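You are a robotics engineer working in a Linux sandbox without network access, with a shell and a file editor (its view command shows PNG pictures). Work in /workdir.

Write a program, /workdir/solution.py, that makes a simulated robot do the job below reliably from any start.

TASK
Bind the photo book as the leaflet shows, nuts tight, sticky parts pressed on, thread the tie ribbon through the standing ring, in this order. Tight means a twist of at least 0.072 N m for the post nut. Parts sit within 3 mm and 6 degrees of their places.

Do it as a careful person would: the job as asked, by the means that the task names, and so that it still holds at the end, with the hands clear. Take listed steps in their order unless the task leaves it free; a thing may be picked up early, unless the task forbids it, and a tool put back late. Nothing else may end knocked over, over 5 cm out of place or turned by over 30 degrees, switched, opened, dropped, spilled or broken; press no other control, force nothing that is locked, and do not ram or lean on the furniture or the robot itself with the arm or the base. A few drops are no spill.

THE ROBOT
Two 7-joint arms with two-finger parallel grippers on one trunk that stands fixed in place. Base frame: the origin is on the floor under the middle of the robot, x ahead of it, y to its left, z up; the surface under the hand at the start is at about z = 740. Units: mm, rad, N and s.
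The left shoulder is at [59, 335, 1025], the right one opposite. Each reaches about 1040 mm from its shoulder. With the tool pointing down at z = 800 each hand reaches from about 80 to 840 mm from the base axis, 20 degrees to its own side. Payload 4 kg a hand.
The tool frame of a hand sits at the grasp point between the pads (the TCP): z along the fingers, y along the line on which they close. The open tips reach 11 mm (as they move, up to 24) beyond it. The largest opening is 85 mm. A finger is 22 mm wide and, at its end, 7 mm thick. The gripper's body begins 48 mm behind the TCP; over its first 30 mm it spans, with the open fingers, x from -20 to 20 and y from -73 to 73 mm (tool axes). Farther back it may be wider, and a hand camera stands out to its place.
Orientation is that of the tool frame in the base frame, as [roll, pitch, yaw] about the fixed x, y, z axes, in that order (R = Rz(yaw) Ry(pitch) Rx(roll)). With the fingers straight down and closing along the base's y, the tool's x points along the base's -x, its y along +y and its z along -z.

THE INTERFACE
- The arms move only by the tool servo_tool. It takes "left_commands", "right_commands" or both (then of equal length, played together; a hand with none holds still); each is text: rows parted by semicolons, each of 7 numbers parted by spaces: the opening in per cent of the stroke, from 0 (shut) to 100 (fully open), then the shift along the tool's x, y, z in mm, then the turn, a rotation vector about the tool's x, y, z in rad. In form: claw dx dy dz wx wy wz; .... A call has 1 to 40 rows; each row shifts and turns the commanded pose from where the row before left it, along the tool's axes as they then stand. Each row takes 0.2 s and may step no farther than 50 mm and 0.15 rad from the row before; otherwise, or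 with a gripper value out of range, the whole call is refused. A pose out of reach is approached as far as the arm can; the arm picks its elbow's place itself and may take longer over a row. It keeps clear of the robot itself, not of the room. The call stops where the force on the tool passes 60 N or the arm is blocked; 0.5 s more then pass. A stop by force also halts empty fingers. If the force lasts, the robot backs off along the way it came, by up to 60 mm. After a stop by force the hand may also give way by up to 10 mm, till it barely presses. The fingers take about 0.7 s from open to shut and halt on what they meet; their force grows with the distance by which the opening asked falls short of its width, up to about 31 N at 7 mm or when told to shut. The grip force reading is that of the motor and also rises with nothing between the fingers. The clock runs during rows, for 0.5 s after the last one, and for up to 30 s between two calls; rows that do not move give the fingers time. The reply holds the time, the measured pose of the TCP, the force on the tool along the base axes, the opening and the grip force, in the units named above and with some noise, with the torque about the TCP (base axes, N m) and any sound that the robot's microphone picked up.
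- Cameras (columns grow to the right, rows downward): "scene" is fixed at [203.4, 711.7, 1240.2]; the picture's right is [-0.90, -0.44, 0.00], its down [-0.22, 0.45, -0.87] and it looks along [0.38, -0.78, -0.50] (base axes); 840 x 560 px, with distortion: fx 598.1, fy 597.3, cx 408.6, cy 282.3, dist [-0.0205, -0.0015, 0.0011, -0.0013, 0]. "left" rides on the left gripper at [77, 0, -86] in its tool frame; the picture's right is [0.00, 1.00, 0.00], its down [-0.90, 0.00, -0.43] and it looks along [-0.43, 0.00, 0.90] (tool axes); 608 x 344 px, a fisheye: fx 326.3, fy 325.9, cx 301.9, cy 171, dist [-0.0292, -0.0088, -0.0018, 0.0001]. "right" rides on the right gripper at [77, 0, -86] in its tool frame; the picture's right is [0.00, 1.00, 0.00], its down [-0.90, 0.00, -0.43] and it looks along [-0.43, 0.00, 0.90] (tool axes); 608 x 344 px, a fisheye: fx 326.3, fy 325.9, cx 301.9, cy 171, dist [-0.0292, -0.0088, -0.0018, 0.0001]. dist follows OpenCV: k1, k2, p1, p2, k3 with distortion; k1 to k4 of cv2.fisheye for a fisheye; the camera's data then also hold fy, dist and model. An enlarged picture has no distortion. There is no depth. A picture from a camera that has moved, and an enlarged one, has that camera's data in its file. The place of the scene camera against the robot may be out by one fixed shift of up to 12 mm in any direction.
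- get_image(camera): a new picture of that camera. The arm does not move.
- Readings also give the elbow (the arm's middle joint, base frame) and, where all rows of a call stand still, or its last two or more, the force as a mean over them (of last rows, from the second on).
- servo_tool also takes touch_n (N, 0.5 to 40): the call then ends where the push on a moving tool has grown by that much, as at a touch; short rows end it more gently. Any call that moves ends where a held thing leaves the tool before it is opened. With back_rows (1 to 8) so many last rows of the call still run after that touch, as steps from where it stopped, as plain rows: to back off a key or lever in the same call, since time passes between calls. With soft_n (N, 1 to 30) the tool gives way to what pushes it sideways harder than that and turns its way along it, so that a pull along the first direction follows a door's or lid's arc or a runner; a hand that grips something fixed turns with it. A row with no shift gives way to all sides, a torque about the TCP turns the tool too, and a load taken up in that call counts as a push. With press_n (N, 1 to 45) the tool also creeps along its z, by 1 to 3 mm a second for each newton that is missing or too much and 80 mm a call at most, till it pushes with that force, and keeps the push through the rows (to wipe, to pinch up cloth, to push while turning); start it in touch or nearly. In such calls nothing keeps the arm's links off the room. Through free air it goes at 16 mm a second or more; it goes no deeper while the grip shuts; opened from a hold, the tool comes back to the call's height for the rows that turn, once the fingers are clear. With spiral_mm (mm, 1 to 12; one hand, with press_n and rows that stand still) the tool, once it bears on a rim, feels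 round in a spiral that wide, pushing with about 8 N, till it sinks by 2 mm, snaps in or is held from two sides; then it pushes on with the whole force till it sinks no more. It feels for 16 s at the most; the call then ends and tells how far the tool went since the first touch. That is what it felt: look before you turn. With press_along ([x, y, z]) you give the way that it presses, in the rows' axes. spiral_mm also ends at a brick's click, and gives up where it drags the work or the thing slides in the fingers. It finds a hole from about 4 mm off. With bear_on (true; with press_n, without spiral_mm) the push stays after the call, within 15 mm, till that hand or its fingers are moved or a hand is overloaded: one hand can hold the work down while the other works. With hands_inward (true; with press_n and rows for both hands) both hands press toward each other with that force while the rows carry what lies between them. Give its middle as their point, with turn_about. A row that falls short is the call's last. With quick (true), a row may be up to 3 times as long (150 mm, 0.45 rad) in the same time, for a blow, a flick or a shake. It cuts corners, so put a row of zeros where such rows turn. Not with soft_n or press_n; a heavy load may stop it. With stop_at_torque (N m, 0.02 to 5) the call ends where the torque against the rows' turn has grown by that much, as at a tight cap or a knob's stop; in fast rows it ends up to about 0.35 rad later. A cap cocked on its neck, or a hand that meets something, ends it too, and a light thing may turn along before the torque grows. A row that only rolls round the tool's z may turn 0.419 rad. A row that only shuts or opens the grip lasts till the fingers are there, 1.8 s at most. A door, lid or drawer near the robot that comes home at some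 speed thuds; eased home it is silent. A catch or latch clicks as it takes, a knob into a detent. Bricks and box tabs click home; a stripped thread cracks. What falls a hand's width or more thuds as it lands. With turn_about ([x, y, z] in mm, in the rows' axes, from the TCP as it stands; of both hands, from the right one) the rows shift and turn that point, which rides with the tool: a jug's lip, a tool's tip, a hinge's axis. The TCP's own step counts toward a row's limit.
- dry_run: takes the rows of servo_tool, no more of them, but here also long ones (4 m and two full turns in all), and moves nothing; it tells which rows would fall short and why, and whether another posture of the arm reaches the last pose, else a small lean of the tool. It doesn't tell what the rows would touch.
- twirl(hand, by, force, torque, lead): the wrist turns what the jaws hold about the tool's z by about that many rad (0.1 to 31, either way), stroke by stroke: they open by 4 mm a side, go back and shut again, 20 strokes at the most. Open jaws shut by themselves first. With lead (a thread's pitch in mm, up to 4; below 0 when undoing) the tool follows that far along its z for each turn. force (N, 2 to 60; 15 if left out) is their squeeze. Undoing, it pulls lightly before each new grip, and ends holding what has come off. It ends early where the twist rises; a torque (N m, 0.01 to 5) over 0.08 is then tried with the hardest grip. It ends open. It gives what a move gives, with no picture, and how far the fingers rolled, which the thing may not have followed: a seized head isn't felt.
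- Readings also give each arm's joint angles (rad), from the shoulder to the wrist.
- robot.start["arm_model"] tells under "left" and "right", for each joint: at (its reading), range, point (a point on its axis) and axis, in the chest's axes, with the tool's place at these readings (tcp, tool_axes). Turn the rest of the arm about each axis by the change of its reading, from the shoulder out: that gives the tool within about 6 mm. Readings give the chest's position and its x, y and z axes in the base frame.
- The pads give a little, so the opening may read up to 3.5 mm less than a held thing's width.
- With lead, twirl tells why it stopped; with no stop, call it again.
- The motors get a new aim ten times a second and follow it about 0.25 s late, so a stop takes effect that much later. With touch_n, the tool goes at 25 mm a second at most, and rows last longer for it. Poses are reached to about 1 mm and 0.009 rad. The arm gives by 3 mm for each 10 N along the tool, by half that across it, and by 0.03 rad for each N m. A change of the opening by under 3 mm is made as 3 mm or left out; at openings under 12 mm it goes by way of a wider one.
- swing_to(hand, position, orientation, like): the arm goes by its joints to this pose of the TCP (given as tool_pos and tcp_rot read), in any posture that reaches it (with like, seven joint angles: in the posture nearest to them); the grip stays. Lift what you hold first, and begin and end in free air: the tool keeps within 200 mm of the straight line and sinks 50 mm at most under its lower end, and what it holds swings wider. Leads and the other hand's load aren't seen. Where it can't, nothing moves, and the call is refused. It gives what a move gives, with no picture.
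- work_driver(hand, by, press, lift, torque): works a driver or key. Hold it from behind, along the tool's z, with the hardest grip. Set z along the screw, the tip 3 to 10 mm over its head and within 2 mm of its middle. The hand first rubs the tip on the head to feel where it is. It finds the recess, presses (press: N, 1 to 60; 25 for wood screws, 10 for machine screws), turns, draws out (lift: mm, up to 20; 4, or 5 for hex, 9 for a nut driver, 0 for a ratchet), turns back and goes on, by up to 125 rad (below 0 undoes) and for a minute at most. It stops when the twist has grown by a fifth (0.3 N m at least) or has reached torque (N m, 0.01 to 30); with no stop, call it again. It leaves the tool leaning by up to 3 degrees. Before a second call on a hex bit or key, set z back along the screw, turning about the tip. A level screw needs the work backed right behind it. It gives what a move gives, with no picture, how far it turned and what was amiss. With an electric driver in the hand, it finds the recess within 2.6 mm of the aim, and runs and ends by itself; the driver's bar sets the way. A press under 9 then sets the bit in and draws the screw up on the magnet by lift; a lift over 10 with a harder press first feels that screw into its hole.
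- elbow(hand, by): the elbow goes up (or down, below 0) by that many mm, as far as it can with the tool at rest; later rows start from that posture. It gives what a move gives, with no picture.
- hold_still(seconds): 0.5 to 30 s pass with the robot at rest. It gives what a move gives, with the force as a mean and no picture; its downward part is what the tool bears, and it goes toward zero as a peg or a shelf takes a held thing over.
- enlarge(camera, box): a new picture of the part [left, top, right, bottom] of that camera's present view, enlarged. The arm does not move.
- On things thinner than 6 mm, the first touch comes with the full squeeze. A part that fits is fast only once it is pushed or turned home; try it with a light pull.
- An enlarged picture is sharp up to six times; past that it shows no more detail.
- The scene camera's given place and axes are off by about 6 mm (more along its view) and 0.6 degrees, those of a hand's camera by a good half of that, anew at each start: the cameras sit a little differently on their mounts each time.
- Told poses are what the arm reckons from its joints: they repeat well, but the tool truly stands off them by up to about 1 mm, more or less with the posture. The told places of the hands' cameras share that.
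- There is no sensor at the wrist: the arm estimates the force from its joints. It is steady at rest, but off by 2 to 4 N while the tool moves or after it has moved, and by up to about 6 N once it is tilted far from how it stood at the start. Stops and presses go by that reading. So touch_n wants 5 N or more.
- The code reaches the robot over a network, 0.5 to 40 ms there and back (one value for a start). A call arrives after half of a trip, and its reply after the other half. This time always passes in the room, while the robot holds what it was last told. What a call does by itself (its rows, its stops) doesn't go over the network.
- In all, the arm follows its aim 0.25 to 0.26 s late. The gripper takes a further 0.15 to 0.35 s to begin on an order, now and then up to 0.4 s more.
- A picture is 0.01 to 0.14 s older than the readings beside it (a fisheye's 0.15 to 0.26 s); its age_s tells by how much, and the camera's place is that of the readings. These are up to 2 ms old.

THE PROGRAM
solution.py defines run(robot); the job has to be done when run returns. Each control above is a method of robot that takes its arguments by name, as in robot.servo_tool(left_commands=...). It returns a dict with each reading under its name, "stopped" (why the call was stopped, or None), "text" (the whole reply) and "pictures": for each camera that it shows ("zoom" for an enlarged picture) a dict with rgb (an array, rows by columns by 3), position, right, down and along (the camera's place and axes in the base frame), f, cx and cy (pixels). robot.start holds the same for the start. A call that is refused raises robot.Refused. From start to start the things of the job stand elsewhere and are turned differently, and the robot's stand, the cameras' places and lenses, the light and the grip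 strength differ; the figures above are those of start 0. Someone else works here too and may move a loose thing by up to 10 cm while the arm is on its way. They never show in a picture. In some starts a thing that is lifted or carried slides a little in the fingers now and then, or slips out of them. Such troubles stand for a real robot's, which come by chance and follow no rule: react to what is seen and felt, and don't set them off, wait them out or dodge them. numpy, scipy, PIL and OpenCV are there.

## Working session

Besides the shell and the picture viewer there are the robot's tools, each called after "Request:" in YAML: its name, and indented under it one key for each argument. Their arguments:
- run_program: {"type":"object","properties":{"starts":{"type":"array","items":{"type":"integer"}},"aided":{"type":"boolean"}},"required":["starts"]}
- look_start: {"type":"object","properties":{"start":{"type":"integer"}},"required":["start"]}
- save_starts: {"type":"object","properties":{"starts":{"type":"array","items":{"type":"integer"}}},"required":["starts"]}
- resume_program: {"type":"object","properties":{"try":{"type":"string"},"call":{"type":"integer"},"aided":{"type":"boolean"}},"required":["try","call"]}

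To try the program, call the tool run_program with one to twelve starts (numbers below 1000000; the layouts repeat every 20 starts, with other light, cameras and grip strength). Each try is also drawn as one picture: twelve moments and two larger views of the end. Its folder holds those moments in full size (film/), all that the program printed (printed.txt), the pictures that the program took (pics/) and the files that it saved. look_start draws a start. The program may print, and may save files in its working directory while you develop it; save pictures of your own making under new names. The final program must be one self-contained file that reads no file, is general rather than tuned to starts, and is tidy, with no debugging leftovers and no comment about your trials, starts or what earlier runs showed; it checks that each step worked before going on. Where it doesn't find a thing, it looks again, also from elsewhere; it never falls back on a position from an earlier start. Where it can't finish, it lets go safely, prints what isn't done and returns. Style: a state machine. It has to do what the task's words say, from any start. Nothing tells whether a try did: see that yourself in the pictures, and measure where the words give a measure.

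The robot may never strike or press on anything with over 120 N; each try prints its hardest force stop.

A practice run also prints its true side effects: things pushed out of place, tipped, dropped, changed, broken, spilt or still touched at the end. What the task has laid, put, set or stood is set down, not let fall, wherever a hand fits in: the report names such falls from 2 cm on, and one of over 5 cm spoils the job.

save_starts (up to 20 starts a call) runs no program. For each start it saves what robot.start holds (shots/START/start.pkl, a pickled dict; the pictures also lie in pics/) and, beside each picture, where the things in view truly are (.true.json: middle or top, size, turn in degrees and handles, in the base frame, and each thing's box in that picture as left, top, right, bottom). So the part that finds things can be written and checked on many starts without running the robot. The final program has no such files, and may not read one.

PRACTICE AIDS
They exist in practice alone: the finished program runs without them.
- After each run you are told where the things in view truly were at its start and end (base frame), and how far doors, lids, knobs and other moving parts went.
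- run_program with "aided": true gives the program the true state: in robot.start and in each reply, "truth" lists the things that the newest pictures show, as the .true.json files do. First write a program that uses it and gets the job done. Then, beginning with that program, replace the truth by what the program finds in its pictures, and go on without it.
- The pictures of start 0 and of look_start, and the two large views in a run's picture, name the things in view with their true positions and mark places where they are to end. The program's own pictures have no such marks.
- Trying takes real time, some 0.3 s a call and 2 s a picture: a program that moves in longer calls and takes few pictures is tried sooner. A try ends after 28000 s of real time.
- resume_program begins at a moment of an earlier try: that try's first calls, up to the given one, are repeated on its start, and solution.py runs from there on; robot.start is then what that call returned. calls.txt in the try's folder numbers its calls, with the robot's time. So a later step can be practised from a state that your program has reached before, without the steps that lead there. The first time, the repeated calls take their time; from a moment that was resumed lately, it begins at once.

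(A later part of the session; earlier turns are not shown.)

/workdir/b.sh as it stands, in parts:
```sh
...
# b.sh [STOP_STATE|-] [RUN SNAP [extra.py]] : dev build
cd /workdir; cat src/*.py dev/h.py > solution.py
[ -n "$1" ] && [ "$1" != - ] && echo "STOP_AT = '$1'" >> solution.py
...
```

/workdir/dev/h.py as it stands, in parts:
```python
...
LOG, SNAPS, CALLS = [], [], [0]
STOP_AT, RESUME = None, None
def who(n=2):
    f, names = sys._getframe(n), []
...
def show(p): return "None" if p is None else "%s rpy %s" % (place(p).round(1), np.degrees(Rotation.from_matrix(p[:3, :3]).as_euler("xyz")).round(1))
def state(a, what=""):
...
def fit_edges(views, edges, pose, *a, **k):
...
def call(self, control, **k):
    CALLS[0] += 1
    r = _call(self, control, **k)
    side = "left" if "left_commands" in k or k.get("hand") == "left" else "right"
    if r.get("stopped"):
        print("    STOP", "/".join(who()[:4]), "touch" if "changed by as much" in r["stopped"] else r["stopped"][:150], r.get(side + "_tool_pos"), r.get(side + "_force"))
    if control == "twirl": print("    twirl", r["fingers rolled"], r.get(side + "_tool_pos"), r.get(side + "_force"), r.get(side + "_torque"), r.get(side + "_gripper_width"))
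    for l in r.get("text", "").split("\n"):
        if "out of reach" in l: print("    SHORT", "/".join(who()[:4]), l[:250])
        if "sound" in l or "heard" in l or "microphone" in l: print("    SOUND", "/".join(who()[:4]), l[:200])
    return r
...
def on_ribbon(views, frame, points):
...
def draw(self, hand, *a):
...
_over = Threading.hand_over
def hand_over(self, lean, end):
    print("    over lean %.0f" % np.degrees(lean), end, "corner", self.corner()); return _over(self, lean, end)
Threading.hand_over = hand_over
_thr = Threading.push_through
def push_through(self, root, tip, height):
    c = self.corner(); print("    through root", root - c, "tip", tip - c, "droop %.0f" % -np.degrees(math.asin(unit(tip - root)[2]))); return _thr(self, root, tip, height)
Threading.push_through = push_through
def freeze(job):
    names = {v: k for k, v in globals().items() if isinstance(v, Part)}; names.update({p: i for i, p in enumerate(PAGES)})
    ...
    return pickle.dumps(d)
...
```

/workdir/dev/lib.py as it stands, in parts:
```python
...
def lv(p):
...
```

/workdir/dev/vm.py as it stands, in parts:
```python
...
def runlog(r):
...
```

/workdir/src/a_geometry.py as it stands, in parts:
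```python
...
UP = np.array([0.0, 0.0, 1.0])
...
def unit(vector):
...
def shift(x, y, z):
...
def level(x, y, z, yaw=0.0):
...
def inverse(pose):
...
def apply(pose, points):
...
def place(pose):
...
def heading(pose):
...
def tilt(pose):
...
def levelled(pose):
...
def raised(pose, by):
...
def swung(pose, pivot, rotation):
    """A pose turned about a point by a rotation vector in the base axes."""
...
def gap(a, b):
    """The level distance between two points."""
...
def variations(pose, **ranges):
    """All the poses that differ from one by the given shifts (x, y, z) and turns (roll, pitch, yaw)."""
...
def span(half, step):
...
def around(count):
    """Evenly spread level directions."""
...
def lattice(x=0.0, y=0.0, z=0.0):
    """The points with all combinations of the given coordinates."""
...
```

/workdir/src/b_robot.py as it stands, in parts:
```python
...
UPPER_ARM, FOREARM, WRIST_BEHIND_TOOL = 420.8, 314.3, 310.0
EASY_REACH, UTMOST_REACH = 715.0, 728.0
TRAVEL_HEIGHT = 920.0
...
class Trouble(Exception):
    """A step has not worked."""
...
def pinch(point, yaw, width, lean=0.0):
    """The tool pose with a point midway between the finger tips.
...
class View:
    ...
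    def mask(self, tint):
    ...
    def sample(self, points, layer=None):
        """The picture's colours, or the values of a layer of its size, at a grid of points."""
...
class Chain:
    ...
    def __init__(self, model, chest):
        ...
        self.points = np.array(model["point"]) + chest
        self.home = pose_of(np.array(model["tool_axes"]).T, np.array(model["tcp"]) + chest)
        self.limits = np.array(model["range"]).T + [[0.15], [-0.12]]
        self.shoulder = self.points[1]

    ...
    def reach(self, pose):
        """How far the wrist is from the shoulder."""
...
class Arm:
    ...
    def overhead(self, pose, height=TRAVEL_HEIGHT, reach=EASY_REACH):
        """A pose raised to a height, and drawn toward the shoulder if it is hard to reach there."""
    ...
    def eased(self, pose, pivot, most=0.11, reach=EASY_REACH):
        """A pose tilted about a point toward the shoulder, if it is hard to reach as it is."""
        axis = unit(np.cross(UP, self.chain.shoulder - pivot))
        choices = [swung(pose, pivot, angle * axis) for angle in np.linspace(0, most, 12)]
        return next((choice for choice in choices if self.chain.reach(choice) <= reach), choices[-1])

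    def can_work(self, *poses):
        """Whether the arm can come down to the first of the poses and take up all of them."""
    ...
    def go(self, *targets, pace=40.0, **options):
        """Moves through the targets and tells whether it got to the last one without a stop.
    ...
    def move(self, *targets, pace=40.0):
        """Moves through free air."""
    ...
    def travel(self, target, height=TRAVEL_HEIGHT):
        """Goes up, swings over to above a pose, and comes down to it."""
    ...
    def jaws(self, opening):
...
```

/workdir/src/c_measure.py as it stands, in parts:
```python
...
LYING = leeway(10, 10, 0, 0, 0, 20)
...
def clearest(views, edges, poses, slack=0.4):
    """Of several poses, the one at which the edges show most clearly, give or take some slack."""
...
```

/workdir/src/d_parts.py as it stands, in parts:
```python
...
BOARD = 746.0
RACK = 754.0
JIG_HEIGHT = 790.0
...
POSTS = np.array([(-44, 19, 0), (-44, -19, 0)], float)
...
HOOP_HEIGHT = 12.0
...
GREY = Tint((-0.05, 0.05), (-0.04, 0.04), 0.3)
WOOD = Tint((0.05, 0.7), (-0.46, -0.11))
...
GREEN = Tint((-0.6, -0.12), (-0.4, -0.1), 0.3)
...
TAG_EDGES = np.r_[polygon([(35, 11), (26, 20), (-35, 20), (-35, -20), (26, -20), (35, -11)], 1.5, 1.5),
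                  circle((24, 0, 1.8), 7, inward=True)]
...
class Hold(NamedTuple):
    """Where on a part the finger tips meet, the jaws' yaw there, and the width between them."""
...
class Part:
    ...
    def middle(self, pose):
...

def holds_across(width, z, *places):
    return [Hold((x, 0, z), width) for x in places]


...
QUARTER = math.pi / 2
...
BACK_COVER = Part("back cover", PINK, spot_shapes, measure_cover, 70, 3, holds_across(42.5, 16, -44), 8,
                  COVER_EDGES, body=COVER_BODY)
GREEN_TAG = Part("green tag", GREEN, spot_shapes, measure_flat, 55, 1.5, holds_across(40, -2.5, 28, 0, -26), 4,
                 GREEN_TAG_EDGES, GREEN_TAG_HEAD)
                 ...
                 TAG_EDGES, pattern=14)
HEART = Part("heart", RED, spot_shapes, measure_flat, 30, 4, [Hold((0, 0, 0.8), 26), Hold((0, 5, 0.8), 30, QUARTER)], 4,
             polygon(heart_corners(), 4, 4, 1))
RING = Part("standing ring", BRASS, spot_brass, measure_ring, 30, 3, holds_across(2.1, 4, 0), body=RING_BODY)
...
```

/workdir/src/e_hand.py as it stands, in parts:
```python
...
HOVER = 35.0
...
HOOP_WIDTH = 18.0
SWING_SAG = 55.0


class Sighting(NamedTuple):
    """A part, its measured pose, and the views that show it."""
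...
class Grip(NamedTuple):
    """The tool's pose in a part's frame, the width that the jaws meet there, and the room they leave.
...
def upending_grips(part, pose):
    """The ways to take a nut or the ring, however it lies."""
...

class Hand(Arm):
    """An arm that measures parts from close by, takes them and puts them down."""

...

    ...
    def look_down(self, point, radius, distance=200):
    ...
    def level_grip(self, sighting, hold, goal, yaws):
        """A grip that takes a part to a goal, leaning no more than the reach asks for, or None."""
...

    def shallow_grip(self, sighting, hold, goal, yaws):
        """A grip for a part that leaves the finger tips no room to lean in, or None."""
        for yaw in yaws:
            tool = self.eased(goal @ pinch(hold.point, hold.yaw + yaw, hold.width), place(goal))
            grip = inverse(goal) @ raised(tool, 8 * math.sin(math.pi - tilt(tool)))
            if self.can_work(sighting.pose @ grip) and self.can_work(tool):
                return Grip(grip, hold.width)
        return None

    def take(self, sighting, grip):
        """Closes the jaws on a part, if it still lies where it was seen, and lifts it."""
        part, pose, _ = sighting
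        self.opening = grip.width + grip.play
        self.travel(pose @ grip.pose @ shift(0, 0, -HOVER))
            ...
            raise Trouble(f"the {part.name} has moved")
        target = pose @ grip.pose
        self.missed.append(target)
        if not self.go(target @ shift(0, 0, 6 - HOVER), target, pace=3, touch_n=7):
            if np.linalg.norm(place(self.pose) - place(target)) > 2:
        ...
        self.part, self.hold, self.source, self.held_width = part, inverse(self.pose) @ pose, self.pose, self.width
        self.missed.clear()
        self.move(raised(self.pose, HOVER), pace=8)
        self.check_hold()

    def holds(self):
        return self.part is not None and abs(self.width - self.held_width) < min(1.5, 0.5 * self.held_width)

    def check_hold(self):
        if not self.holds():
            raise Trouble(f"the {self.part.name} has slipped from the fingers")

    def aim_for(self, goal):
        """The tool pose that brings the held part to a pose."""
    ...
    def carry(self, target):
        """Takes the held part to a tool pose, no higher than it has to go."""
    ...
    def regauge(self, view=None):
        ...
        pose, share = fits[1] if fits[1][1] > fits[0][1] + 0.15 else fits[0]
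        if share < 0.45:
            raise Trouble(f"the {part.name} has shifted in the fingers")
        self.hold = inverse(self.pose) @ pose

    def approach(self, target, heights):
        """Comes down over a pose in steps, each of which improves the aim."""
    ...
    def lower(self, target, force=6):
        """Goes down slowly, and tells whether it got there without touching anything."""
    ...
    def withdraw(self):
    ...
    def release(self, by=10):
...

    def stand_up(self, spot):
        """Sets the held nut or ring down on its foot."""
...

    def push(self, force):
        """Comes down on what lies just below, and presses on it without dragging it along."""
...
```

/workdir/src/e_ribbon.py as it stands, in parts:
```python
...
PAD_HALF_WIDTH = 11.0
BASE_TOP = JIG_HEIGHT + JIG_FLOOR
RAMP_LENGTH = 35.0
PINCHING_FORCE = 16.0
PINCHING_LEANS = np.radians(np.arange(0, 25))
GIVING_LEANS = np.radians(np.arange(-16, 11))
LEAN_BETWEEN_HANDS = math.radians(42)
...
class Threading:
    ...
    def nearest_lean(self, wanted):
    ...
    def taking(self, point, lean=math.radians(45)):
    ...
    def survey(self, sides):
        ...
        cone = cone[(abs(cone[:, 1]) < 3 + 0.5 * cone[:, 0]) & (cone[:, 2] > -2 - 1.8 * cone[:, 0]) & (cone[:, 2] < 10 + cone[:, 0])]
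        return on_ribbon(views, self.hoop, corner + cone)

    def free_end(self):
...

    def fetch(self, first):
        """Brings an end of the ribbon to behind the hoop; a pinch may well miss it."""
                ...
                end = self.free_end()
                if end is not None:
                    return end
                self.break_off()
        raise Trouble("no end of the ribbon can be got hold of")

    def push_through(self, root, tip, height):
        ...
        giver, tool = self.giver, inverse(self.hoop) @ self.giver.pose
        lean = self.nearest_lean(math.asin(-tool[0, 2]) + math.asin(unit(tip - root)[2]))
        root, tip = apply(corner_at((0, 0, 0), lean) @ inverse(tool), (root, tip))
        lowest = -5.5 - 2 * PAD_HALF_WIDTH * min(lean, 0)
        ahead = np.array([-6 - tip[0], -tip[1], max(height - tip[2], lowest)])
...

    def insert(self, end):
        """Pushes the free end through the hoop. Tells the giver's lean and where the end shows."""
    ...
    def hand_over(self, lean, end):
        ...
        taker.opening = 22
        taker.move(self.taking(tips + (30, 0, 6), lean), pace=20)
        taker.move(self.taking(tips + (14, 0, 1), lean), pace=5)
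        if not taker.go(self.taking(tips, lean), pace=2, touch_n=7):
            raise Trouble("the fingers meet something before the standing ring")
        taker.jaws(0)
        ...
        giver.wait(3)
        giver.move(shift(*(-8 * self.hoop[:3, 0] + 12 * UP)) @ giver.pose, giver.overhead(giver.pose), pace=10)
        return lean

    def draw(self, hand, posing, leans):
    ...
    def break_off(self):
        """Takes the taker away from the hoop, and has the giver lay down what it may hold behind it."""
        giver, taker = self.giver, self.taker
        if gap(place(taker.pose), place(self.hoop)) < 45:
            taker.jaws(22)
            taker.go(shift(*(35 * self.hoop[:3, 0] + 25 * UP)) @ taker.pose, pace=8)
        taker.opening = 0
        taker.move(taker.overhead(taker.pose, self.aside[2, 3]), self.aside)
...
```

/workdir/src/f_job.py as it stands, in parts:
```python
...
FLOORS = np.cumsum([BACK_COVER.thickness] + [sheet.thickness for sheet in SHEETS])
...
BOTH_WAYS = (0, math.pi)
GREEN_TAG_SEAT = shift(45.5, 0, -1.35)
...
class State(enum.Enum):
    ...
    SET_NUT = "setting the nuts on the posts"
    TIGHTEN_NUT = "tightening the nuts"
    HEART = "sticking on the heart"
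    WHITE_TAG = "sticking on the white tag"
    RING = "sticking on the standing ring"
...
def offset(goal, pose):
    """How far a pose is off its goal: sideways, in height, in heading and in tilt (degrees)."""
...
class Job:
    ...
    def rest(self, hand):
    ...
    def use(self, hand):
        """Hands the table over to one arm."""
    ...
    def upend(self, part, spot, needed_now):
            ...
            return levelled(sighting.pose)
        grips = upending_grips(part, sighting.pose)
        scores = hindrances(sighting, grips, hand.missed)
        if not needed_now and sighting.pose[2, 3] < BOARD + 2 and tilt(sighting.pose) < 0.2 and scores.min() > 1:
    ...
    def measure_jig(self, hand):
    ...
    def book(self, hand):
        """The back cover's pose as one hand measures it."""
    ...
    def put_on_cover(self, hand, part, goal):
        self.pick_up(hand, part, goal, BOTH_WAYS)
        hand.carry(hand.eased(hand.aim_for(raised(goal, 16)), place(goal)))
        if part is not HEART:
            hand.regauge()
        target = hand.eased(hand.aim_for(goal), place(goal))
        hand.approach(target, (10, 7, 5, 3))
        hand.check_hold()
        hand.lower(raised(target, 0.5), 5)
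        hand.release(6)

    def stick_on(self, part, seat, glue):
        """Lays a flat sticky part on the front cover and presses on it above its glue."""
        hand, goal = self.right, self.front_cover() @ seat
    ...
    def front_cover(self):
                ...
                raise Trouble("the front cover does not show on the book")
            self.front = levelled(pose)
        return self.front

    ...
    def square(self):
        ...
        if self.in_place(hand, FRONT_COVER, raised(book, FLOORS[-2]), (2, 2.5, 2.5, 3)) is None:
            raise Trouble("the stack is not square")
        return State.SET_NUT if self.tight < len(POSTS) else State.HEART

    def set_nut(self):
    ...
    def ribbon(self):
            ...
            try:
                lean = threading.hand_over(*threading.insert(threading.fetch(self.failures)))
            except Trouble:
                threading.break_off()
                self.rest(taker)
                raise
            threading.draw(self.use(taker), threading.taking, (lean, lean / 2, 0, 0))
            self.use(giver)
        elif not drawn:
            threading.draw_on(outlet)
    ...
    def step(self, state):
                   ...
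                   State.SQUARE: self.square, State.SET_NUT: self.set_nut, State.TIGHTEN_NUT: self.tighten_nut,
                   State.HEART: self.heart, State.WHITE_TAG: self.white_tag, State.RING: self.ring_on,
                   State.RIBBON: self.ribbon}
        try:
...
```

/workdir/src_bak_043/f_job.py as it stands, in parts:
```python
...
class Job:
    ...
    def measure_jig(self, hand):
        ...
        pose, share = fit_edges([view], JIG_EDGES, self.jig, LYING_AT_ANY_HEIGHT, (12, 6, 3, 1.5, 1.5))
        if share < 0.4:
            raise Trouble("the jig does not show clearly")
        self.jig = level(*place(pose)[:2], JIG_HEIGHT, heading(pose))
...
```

View /workdir/tmp/a.png

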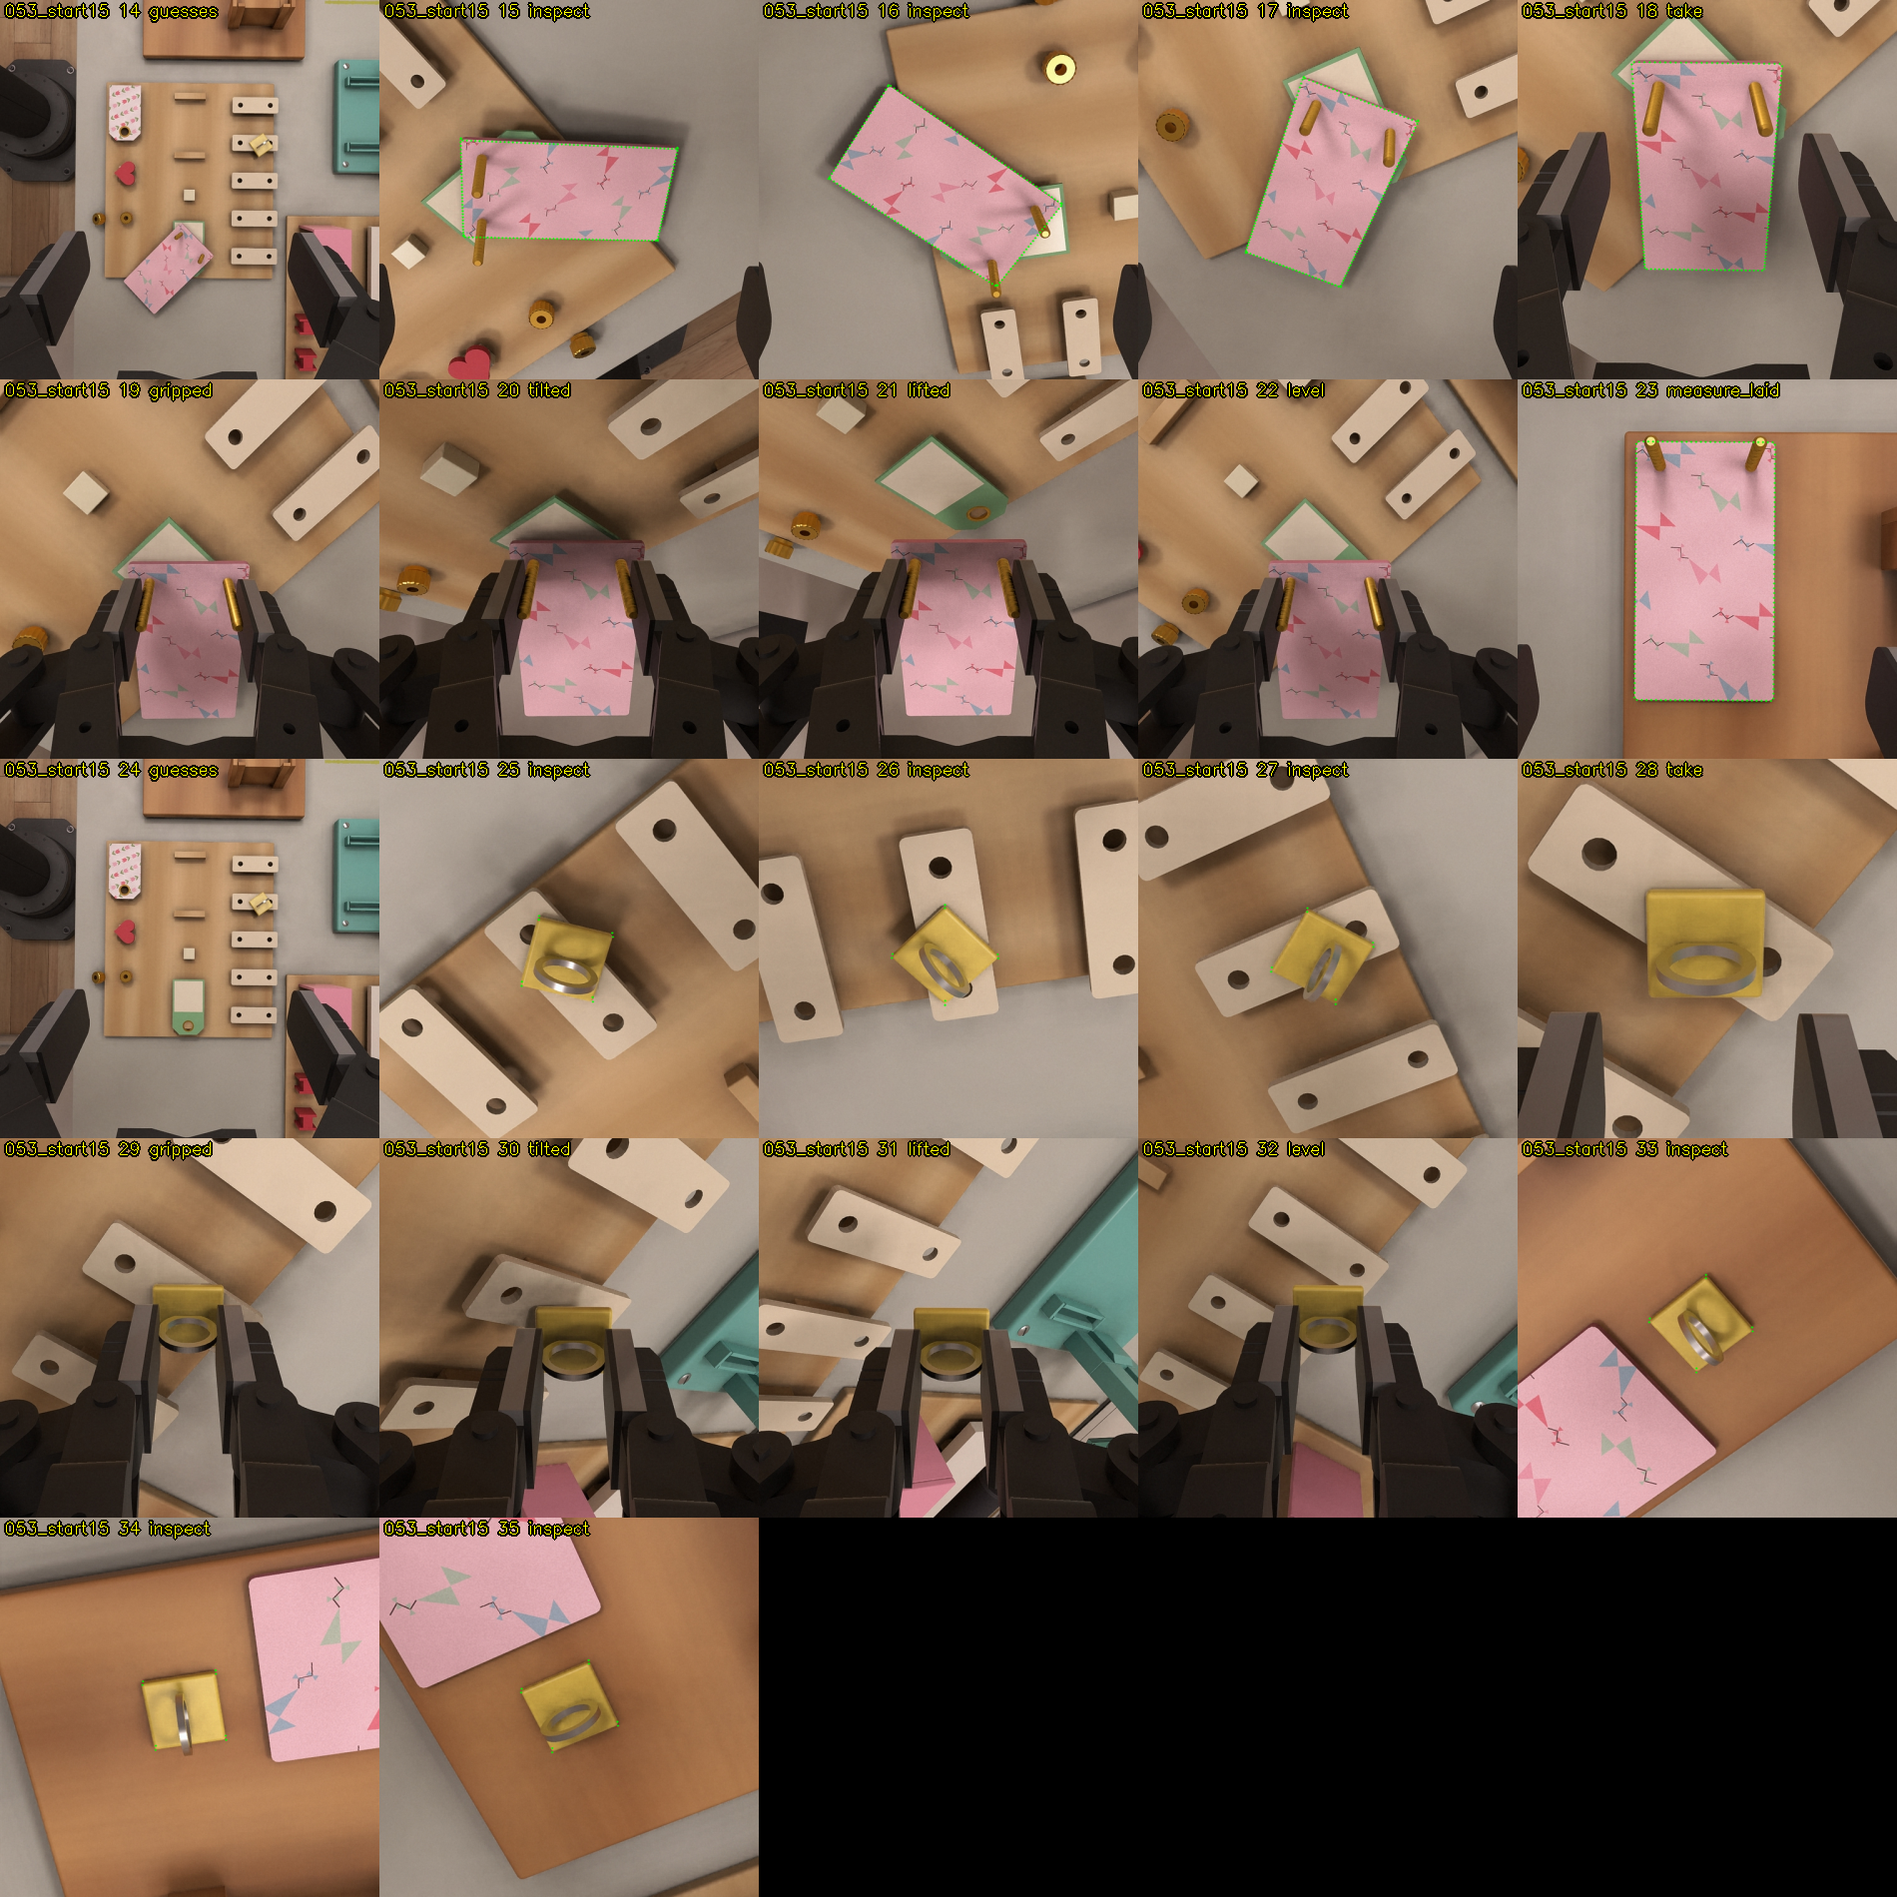

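```bash
cd /workdir; cp -r src src_bak_053
python - <<'E'
import re
def sub(f, a, b, n=1):
    s=open(f).read(); assert s.count(a)>=1, (f,a); assert n!=1 or s.count(a)==1, (f,a,s.count(a)); open(f,'w').write(s.replace(a,b))
B='src/b_robot.py'; H='src/e_hand.py'; R='src/e_ribbon.py'; J='src/f_job.py'; P='src/d_parts.py'
sub(B,"EASY_REACH, UTMOST_REACH = 715.0, 728.0","LEAST_REACH, EASY_REACH, UTMOST_REACH = 260.0, 715.0, 728.0\nJOINT_MARGINS = np.array([[0.15] * 7, [-0.12, -0.12, -0.12, -0.04, -0.12, -0.12, -0.12]])")
sub(B,'np.array(model["range"]).T + [[0.15], [-0.12]]','np.array(model["range"]).T + JOINT_MARGINS')
sub(B,'''        """A pose tilted about a point toward the shoulder, if it is hard to reach as it is."""
        axis = unit(np.cross(UP, self.chain.shoulder - pivot))
        choices = [swung(pose, pivot, angle * axis) for angle in np.linspace(0, most, 12)]
        return next((choice for choice in choices if self.chain.reach(choice) <= reach), choices[-1])''',
'''        """A pose tilted about a point toward the shoulder or away, if it is too far or too near as it is."""
        axis = unit(np.cross(UP, self.chain.shoulder - pivot)) * np.sign(self.chain.reach(pose) - LEAST_REACH)
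        choices = [swung(pose, pivot, angle * axis) for angle in np.linspace(0, most, 12)]
        return next((choice for choice in choices if LEAST_REACH <= self.chain.reach(choice) <= reach), choices[-1])''')

# hand
sub(H,"SWING_SAG = 55.0\n","SWING_SAG = 55.0\nPEELING_ANGLES = np.radians(np.arange(2.5, 36, 2.5))\nLAYING_GAP = 1.5\n")
sub(H,'''class Hand(Arm):''','''def peeling_way(sighting):
    """The level way to the side on which a part shows under one that sticks to it, or None.

    The ring sticks to whatever it stands on, and the green tag to whatever lies on it.
    """
    part, pose, views = sighting

    def showing(points, *tints):
        return np.mean([sum(view.sample(apply(pose, points)[None], view.mask(tint))[0] for tint in tints) for view in views], 0)

    if part is BACK_COVER and views:
        rim = lattice(span(64, 1), span(38, 1))
        green = rim[showing(rim, GREEN) > 0.6]
        if len(green) > 30 and pose[2, 3] > BOARD + 4:
            return unit(pose[:3, 0] * (1, 1, 0)) * np.sign(green[:, 0].mean())
    if part is RING and views and pose[2, 3] > RACK + 1 and tilt(pose) < 0.15:
        rim = np.concatenate([radius * around(48) for radius in (20, 24, 28, 32)])
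        card = rim[showing(rim, WOOD, GREY) < 0.3]
        if len(card) > 10:
            return unit(pose[:3, :3] @ card.mean(0) * (1, 1, 0))
    return None


class Hand(Arm):''')
sub(H,'''    def shallow_grip(self, sighting, hold, goal, yaws):
        """A grip for a part that leaves the finger tips no room to lean in, or None."""
        for yaw in yaws:
            tool = self.eased(goal @ pinch(hold.point, hold.yaw + yaw, hold.width), place(goal))
            grip = inverse(goal) @ raised(tool, 8 * math.sin(math.pi - tilt(tool)))
            if self.can_work(sighting.pose @ grip) and self.can_work(tool):
                return Grip(grip, hold.width)
        return None

    def take(self, sighting, grip):
        """Closes the jaws on a part, if it still lies where it was seen, and lifts it."""
        part, pose, _ = sighting
''','''    def within_reach(self, sighting, grip, most=0.11):
        """A grip, tilted if the part lies too near the shoulder or too far from it."""
        tool = self.eased(sighting.pose @ grip.pose, sighting.part.middle(sighting.pose), most)
        return grip._replace(pose=inverse(sighting.pose) @ tool)

    def shallow_grip(self, sighting, hold, goal, yaws):
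        """A grip for a part that leaves the finger tips no room to lean in, or None."""
        for yaw in yaws:
            grip = self.within_reach(sighting, Grip(pinch(hold.point, hold.yaw + yaw, hold.width), hold.width))
            if self.can_work(sighting.pose @ grip.pose) and self.can_work(self.eased(goal @ grip.pose, place(goal))):
                return grip
        return None

    def take(self, sighting, grip):
        """Closes the jaws on a part, if it still lies where it was seen, and lifts it."""
        part, pose, _ = sighting
        way = peeling_way(sighting)
''')
sub(H,'''        target = pose @ grip.pose
        self.missed.append(target)
        if not self.go''','''        self.close_on(part, pose, grip)
        if way is None:
            self.move(raised(self.pose, HOVER), pace=8)
        else:
            self.peel(pose, way)
        self.check_hold()

    def close_on(self, part, pose, grip):
        target = pose @ grip.pose
        self.missed.append(target)
        if not self.go''')
sub(H,'''        self.missed.clear()
        self.move(raised(self.pose, HOVER), pace=8)
        self.check_hold()
''','''        self.missed.clear()

    def peel(self, pose, way):
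        """Tilts the held part up about its edge, which parts it from what sticks under it, and lifts it."""
        start, corners = raised(self.pose, 0.7), apply(pose, self.part.body)
        pivot = place(pose) + way * ((corners - place(pose)) @ way).max()
        self.go(start, *(swung(start, pivot, angle * np.cross(UP, way)) for angle in PEELING_ANGLES), pace=3, touch_n=8)
        self.go(raised(self.pose, HOVER), pace=5)
        self.move(raised(start, HOVER + 10), pace=10)
''')
sub(H,'''    def stand_up(self, spot):''','''    def lay_loosely(self, goal):
        """Brings the held sticky part to just over its place, so that it settles flat when the jaws open."""
        target = self.eased(self.aim_for(goal), place(goal), reach=UTMOST_REACH - 6)
        self.approach(target, (12, 9, 7, 5))
        self.check_hold()
        self.lower(raised(target, LAYING_GAP), 5)

    def stand_up(self, spot):''')
sub(H,"if share < 0.45:\n            raise Trouble(f\"the {part.name} has shifted","if share < 0.4:\n            raise Trouble(f\"the {part.name} has shifted")

# parts
sub(P,"[Hold((0, 0, 0.8), 26), Hold((0, 5, 0.8), 30, QUARTER)]","[Hold((0, 0, -0.2), 26), Hold((0, 5, -0.2), 30, QUARTER)]")

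# job
sub(J,'''    TIGHTEN_NUT = "tightening the nuts"
''','''    TIGHTEN_NUT = "tightening the nuts"
    TRIM_TAG = "keeping the green tag in its place"
''')
sub(J,"grips = upending_grips(part, sighting.pose)\n","grips = [hand.within_reach(sighting, grip, 0.2) for grip in upending_grips(part, sighting.pose)]\n")
sub(J,'''        target = hand.eased(hand.aim_for(goal), place(goal))
        hand.approach(target, (10, 7, 5, 3))
        hand.check_hold()
        hand.lower(raised(target, 0.5), 5)
        hand.release(6)
''','''        hand.lay_loosely(goal)
        hand.release(6)
''')
sub(J,"            self.front = levelled(pose)\n","            self.front = raised(levelled(pose), max(0, JIG_HEIGHT + FLOORS[-2] - pose[2, 3]))\n")
sub(J,'''            raise Trouble("the stack is not square")
        return State.SET_NUT if self.tight < len(POSTS) else State.HEART''','''            raise Trouble("the stack is not square")
        return State.SET_NUT''')
sub(J,'''        return State.SET_NUT if self.tight < len(POSTS) else State.HEART
''','''        return State.SET_NUT if self.tight < len(POSTS) else State.TRIM_TAG

    def trim_tag(self):
        """Turning the nuts rocks the book, and the green tag may creep out from under it."""
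        hand = self.use(self.right)
        for tries_left in (2, 1, 0):
            self.measure_jig(hand)
            goal = self.jig @ GREEN_TAG_SEAT
            pose = measure_tag_head(hand.look_down(apply(goal, (25, 0, 0)), 40), goal)
            if pose is not None and (offset(goal, pose) < (1.9, 2, 3.5, 5)).all():
                return State.HEART
            if pose is not None and tries_left and self.failures < 2:
                self.slide_in(hand, pose, goal)
        self.faults.append("the green tag does not show in its place")
        return State.HEART
''')
sub(J,'''    def stick_on(self, part, seat, glue):''','''    def slide_in(self, hand, pose, goal):
        """Takes the green tag by its head and slides it under the book."""
        grip = hand.level_grip(Sighting(GREEN_TAG, pose, []), GREEN_TAG.holds[0], goal, BOTH_WAYS)
        if grip is None:
            raise Trouble("the green tag is out of reach")
        hand.opening = grip.width + 8
        hand.travel(raised(pose @ grip.pose, HOVER + 15))
        hand.approach(pose @ grip.pose, (HOVER + 5, HOVER))
        hand.close_on(GREEN_TAG, pose, grip)
        hand.part = None
        hand.go(hand.aim_for(goal), pace=1, touch_n=8)
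        hand.release(6)

    def stick_on(self, part, seat, glue):''')
sub(J,'''        target = hand.eased(hand.aim_for(goal), place(goal))
        hand.carry(raised(target, 16))
        hand.approach(target, (10, 7, 5, 3))
        hand.check_hold()
        hand.push(22)
        self.left_at[RING] = goal
        hand.release(14)
''','''        hand.carry(hand.eased(hand.aim_for(raised(goal, 16)), place(goal)))
        hand.lay_loosely(goal)
        self.left_at[RING], hand.part = goal, None
        hand.jaws(12)
        hand.push(22)
        hand.withdraw()
''')
sub(J,'''                lean = threading.hand_over(*threading.insert(threading.fetch(self.failures)))
            except Trouble:
                threading.break_off()
                self.rest(taker)
                raise
            threading.draw(self.use(taker), threading.taking, (lean, lean / 2, 0, 0))
            self.use(giver)
''','''                threading.hand_over(*threading.insert(threading.fetch(self.failures)))
            except Trouble:
                threading.break_off()
                raise
            finally:
                self.rest(taker)
''')
sub(J,"State.HEART: self.heart, State.WHITE_TAG: self.white_tag, State.RING: self.ring_on,\n                   State.RIBBON: self.ribbon}","State.TRIM_TAG: self.trim_tag, State.HEART: self.heart, State.WHITE_TAG: self.white_tag,\n                   State.RING: self.ring_on, State.RIBBON: self.ribbon}")
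sub(P,'''def holds_across(''','''def measure_tag_head(view, guess):
    """The pose of the green tag, going by the head that stands out from the book, or None."""
    edges = TAG_EDGES[TAG_EDGES[:, 0] > 13]
    pose = clearest([view], edges, variations(guess, x=span(10, 1), y=span(5, 1), yaw=span(0.15, 0.03)), 0.7)
    pose, share = fit_edges([view], edges, pose, LYING, (2, 1, 1))
    return pose if share > 0.55 else None


def holds_across(''')

# ribbon
sub(R,"np.radians(np.arange(-16, 11))","np.radians(np.arange(-23, 11))\nMOST_DROOP = math.radians(38)")
sub(R,"        return on_ribbon(views, self.hoop, corner + cone)\n","        points = corner + cone\n        return on_ribbon(views, self.hoop, points[points[:, 2] > ABOVE_FOOT])\n")
sub(R,"RAMP_LENGTH = 35.0\n","ABOVE_FOOT = RING.thickness + 0.5 - HOOP_HEIGHT\nRAMP_LENGTH = 35.0\n")
sub(R,'''                if end is not None:
                    return end
''','''                if end is not None and (count > 1 or self.leans[0] - self.levelling_lean(*end) < MOST_DROOP):
                    return end
''')
sub(R,'''    def fetch(self, first):''','''    def levelling_lean(self, root, tip):
        """The giver's lean at which the free end would stand out level."""
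        return math.asin(-self.hoop[:3, 0] @ self.giver.pose[:3, 2]) + math.asin(unit(tip - root)[2])

    def fetch(self, first):''')
sub(R,"lean = self.nearest_lean(math.asin(-tool[0, 2]) + math.asin(unit(tip - root)[2]))","lean = self.nearest_lean(self.levelling_lean(root, tip))")
sub(R,"lowest = -5.5 - 2 * PAD_HALF_WIDTH * min(lean, 0)","lowest = max(-5.5, -7.5 - 2 * PAD_HALF_WIDTH * math.sin(lean))")
sub(R,'''    def hand_over(self, lean, end):
        giver, taker = self.giver, self.taker
        lean = max(lean, 0) + LEAN_BETWEEN_HANDS
        tips = np.array([2.5 + PAD_HALF_WIDTH * math.cos(lean), np.clip(end[1], -3, 3), np.clip(end[2] - 5, -2.3, 3)])
''','''    def hand_over(self, lean, end):
        """The taker shuts on the end, as upright as the giver lets it stand, and draws it on."""
        giver, taker = self.giver, self.taker
        lean += LEAN_BETWEEN_HANDS
        lowest = 1.8 - HOOP_HEIGHT + PAD_HALF_WIDTH * math.sin(lean)
        tips = np.array([2.5 + PAD_HALF_WIDTH * math.cos(lean), np.clip(end[1], -3, 3), np.clip(end[2] - 6, lowest, 3)])
''')
sub(R,'''        taker.move(self.taking(tips + (30, 0, 6), lean), pace=20)
        taker.move(self.taking(tips + (14, 0, 1), lean), pace=5)
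        if not taker.go(self.taking(tips, lean), pace=2, touch_n=7):
            raise''','''        taker.move(self.taking(tips + (30, 0, 8), lean), pace=20)
        taker.move(self.taking(tips + (14, 0, 2), lean), pace=5)
        target = self.taking(tips, lean)
        if not taker.go(target, pace=2, touch_n=7) and gap(place(taker.pose), place(target)) > 2.5:
            raise''')
sub(R,'''        giver.move(shift(*(-8 * self.hoop[:3, 0] + 12 * UP)) @ giver.pose, giver.overhead(giver.pose), pace=10)
        return lean
''','''        giver.go(giver.overhead(shift(*(-6 * self.hoop[:3, 0] + 18 * UP)) @ giver.pose, 0, UTMOST_REACH + 5), pace=5)
        self.draw(taker, self.taking, (lean, lean / 2, 0, 0))
''')
sub(R,'''        if gap(place(taker.pose), place(self.hoop)) < 45:
            taker.jaws(22)
            taker.go(''','''        taker.jaws(22)
        if gap(place(taker.pose), place(self.hoop)) < 45:
            taker.go(''')
# dev guard
sub('dev/h.py','''    CALLS[0] += 1
''','''    CALLS[0] += 1
    if time.time() > T0 + 60 * GUARD: raise TimeoutError("guard")
''')
sub('dev/h.py',"STOP_AT, RESUME = None, None\n","STOP_AT, RESUME, T0, GUARD = None, None, time.time(), 45\n")
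sub('dev/h.py',"def freeze(job):",'''_pw = peeling_way
def peeling_way(s):
    w = _pw(s)
    if w is not None: print("    PEEL", s.part.name, w)
    return w
def freeze(job):''')
E
cat > tmp/p.py <<'E'
exec(open('/workdir/dev/lib.py').read())
import collections
for d in sorted(glob.glob('runs/04[2369]_*')+glob.glob('runs/05[13]_*')):
    try: L=runlog(d[5:])
    except Exception as e: continue
    if not L or 'state' not in L[0]: continue
    out=[]
    for st,part in (('PARK_COVER',BACK_COVER),('PARK_RING',RING)):
        ids=[i for i,p in enumerate(L) if p['state']==st and p['tag']=='inspect' and p['fits']][:3]
        if len(ids)<3: continue
        pose=L[ids[0]]['fits'][-1][1]
        w=peeling_way(Sighting(part,pose,[lv(L[i]) for i in ids]))
        out.append('%s z%.0f t%.0f %s'%(st[5:],pose[2,3],np.degrees(tilt(pose)),w))
    print(d[5:],out)
for s in (20,29,22,25,28,37,54):
    L=runlog(f'053_start{s}')
    jig=[p for p in L if p['tag']=='measure_jig'][-1]['fits'][-1][1]; jig=level(*place(jig)[:2],790,heading(jig)); goal=jig@GREEN_TAG_SEAT
    for st in ('SQUARE','HEART'):
        p=measure_tag_head(lv([p for p in L if p['state']==st and p['tag']=='measure_laid'][0]),goal); print(s,st,None if p is None else show(inverse(goal)@p))
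E
python tmp/p.py
```

```text
042_start1 ['COVER z755 t2 None', 'RING z750 t23 None']
042_start3 ['COVER z756 t1 None', 'RING z741 t3 None']
042_start4 ['COVER z755 t2 None', 'RING z746 t1 None']
042_start7 ['COVER z755 t2 None', 'RING z747 t6 None']
043_start1 ['COVER z755 t1 None', 'RING z751 t22 None']
043_start18 ['COVER z755 t2 None', 'RING z749 t53 None']
043_start2 ['COVER z755 t1 None', 'RING z744 t18 None']
043_start4 ['COVER z755 t1 None', 'RING z746 t3 None']
043_start5 ['COVER z755 t1 None', 'RING z752 t35 None']
043_start7 ['COVER z756 t2 None', 'RING z747 t3 None']
046_start1 ['COVER z756 t2 None', 'RING z751 t21 None']
046_start12 ['COVER z755 t0 None', 'RING z747 t1 None']
046_start14 ['COVER z757 t1 None', 'RING z754 t27 None']
046_start2 ['COVER z754 t1 None', 'RING z744 t20 None']
046_start3 ['COVER z755 t1 None', 'RING z741 t2 None']
046_start8 ['COVER z756 t0 None', 'RING z747 t1 None']
049_start0 ['COVER z753 t16 [ 0.67 -0.74 -0.  ]', 'RING z745 t18 None']
049_start15 ['COVER z754 t8 [0.69 0.72 0.  ]', 'RING z758 t1 [-0.94  0.34 -0.  ]']
049_start17 ['COVER z755 t1 None', 'RING z741 t2 None']
049_start2 ['COVER z755 t0 None', 'RING z745 t18 None']
049_start6 ['COVER z752 t13 [-0.44  0.9   0.  ]', 'RING z756 t1 [-0.4  -0.91 -0.  ]']
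049_start8 ['COVER z756 t1 None', 'RING z746 t2 None']
049_start9 ['COVER z752 t13 [-0.12  0.99  0.  ]', 'RING z752 t27 None']
051_start0 ['COVER z753 t17 [ 0.68 -0.74 -0.  ]', 'RING z746 t18 None']
051_start1 ['COVER z756 t1 None', 'RING z751 t22 None']
051_start12 ['COVER z755 t1 None', 'RING z747 t0 None']
051_start14 ['COVER z757 t0 None', 'RING z754 t26 None']
051_start15 ['COVER z754 t8 [0.69 0.72 0.  ]', 'RING z758 t1 [-0.94  0.33 -0.  ]']
051_start17 ['COVER z755 t1 None', 'RING z741 t2 None']
051_start18 ['COVER z755 t2 None', 'RING z750 t53 None']
051_start2 ['COVER z755 t0 None', 'RING z744 t19 None']
051_start3 ['COVER z755 t1 None', 'RING z740 t2 None']
051_start5 ['COVER z754 t1 None', 'RING z752 t34 None']
051_start8 ['COVER z757 t0 None', 'RING z747 t1 None']
051_start9 ['COVER z752 t12 [-0.12  0.99  0.  ]', 'RING z752 t27 None']
053_start15 ['COVER z754 t9 [0.69 0.72 0.  ]', 'RING z757 t1 [-0.94  0.34 -0.  ]']
053_start20 ['COVER z753 t17 [ 0.68 -0.73 -0.  ]', 'RING z746 t19 None']
053_start22 ['COVER z754 t1 None', 'RING z744 t19 None']
053_start25 ['COVER z754 t1 None', 'RING z752 t34 None']
053_start28 ['COVER z757 t1 None', 'RING z747 t2 None']
053_start29 ['COVER z752 t13 [-0.1   0.99  0.  ]', 'RING z751 t27 None']
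053_start35 ['COVER z754 t8 [0.69 0.72 0.  ]', 'RING z758 t1 [-0.94  0.34 -0.  ]']
053_start37 ['COVER z755 t1 None', 'RING z740 t2 None']
053_start52 ['COVER z755 t1 None', 'RING z747 t1 None']
053_start54 ['COVER z756 t0 None', 'RING z753 t26 None']
053_start55 ['COVER z755 t8 [0.69 0.72 0.  ]', 'RING z758 t1 [-0.95  0.3  -0.  ]']
053_start75 ['COVER z755 t8 [0.69 0.72 0.  ]', 'RING z758 t1 [-0.95  0.32 -0.  ]']
20 SQUARE [0.3  0.76 0.  ] rpy [-0.   -0.    0.22]
20 HEART [6.73 0.23 0.  ] rpy [ 0.   -0.    3.18]
29 SQUARE [ 0.73 -0.41  0.  ] rpy [-0.   -0.    0.54]
29 HEART [1.53 0.7  0.  ] rpy [-0. -0.  3.]
22 SQUARE [0.   0.54 0.  ] rpy [-0.   -0.    0.42]
22 HEART [-0.43  0.73  0.  ] rpy [-0.   -0.    0.51]
25 SQUARE [0.08 1.04 0.  ] rpy [ 0.   -0.    0.03]
25 HEART [1.83 0.85 0.  ] rpy [-0.  -0.  -0.1]
28 SQUARE [0.42 0.87 0.  ] rpy [ 0.   -0.    0.66]
28 HEART [1.9  0.52 0.  ] rpy [-0.   -0.    1.08]
37 SQUARE [0.46 0.55 0.  ] rpy [-0.   -0.    1.64]
37 HEART [2.16 1.05 0.  ] rpy [-0.   -0.    0.01]
54 SQUARE [-0.29  0.35  0.  ] rpy [ 0.   -0.   -0.34]
54 HEART [0.5  0.29 0.  ] rpy [-0.   -0.    0.12]
```

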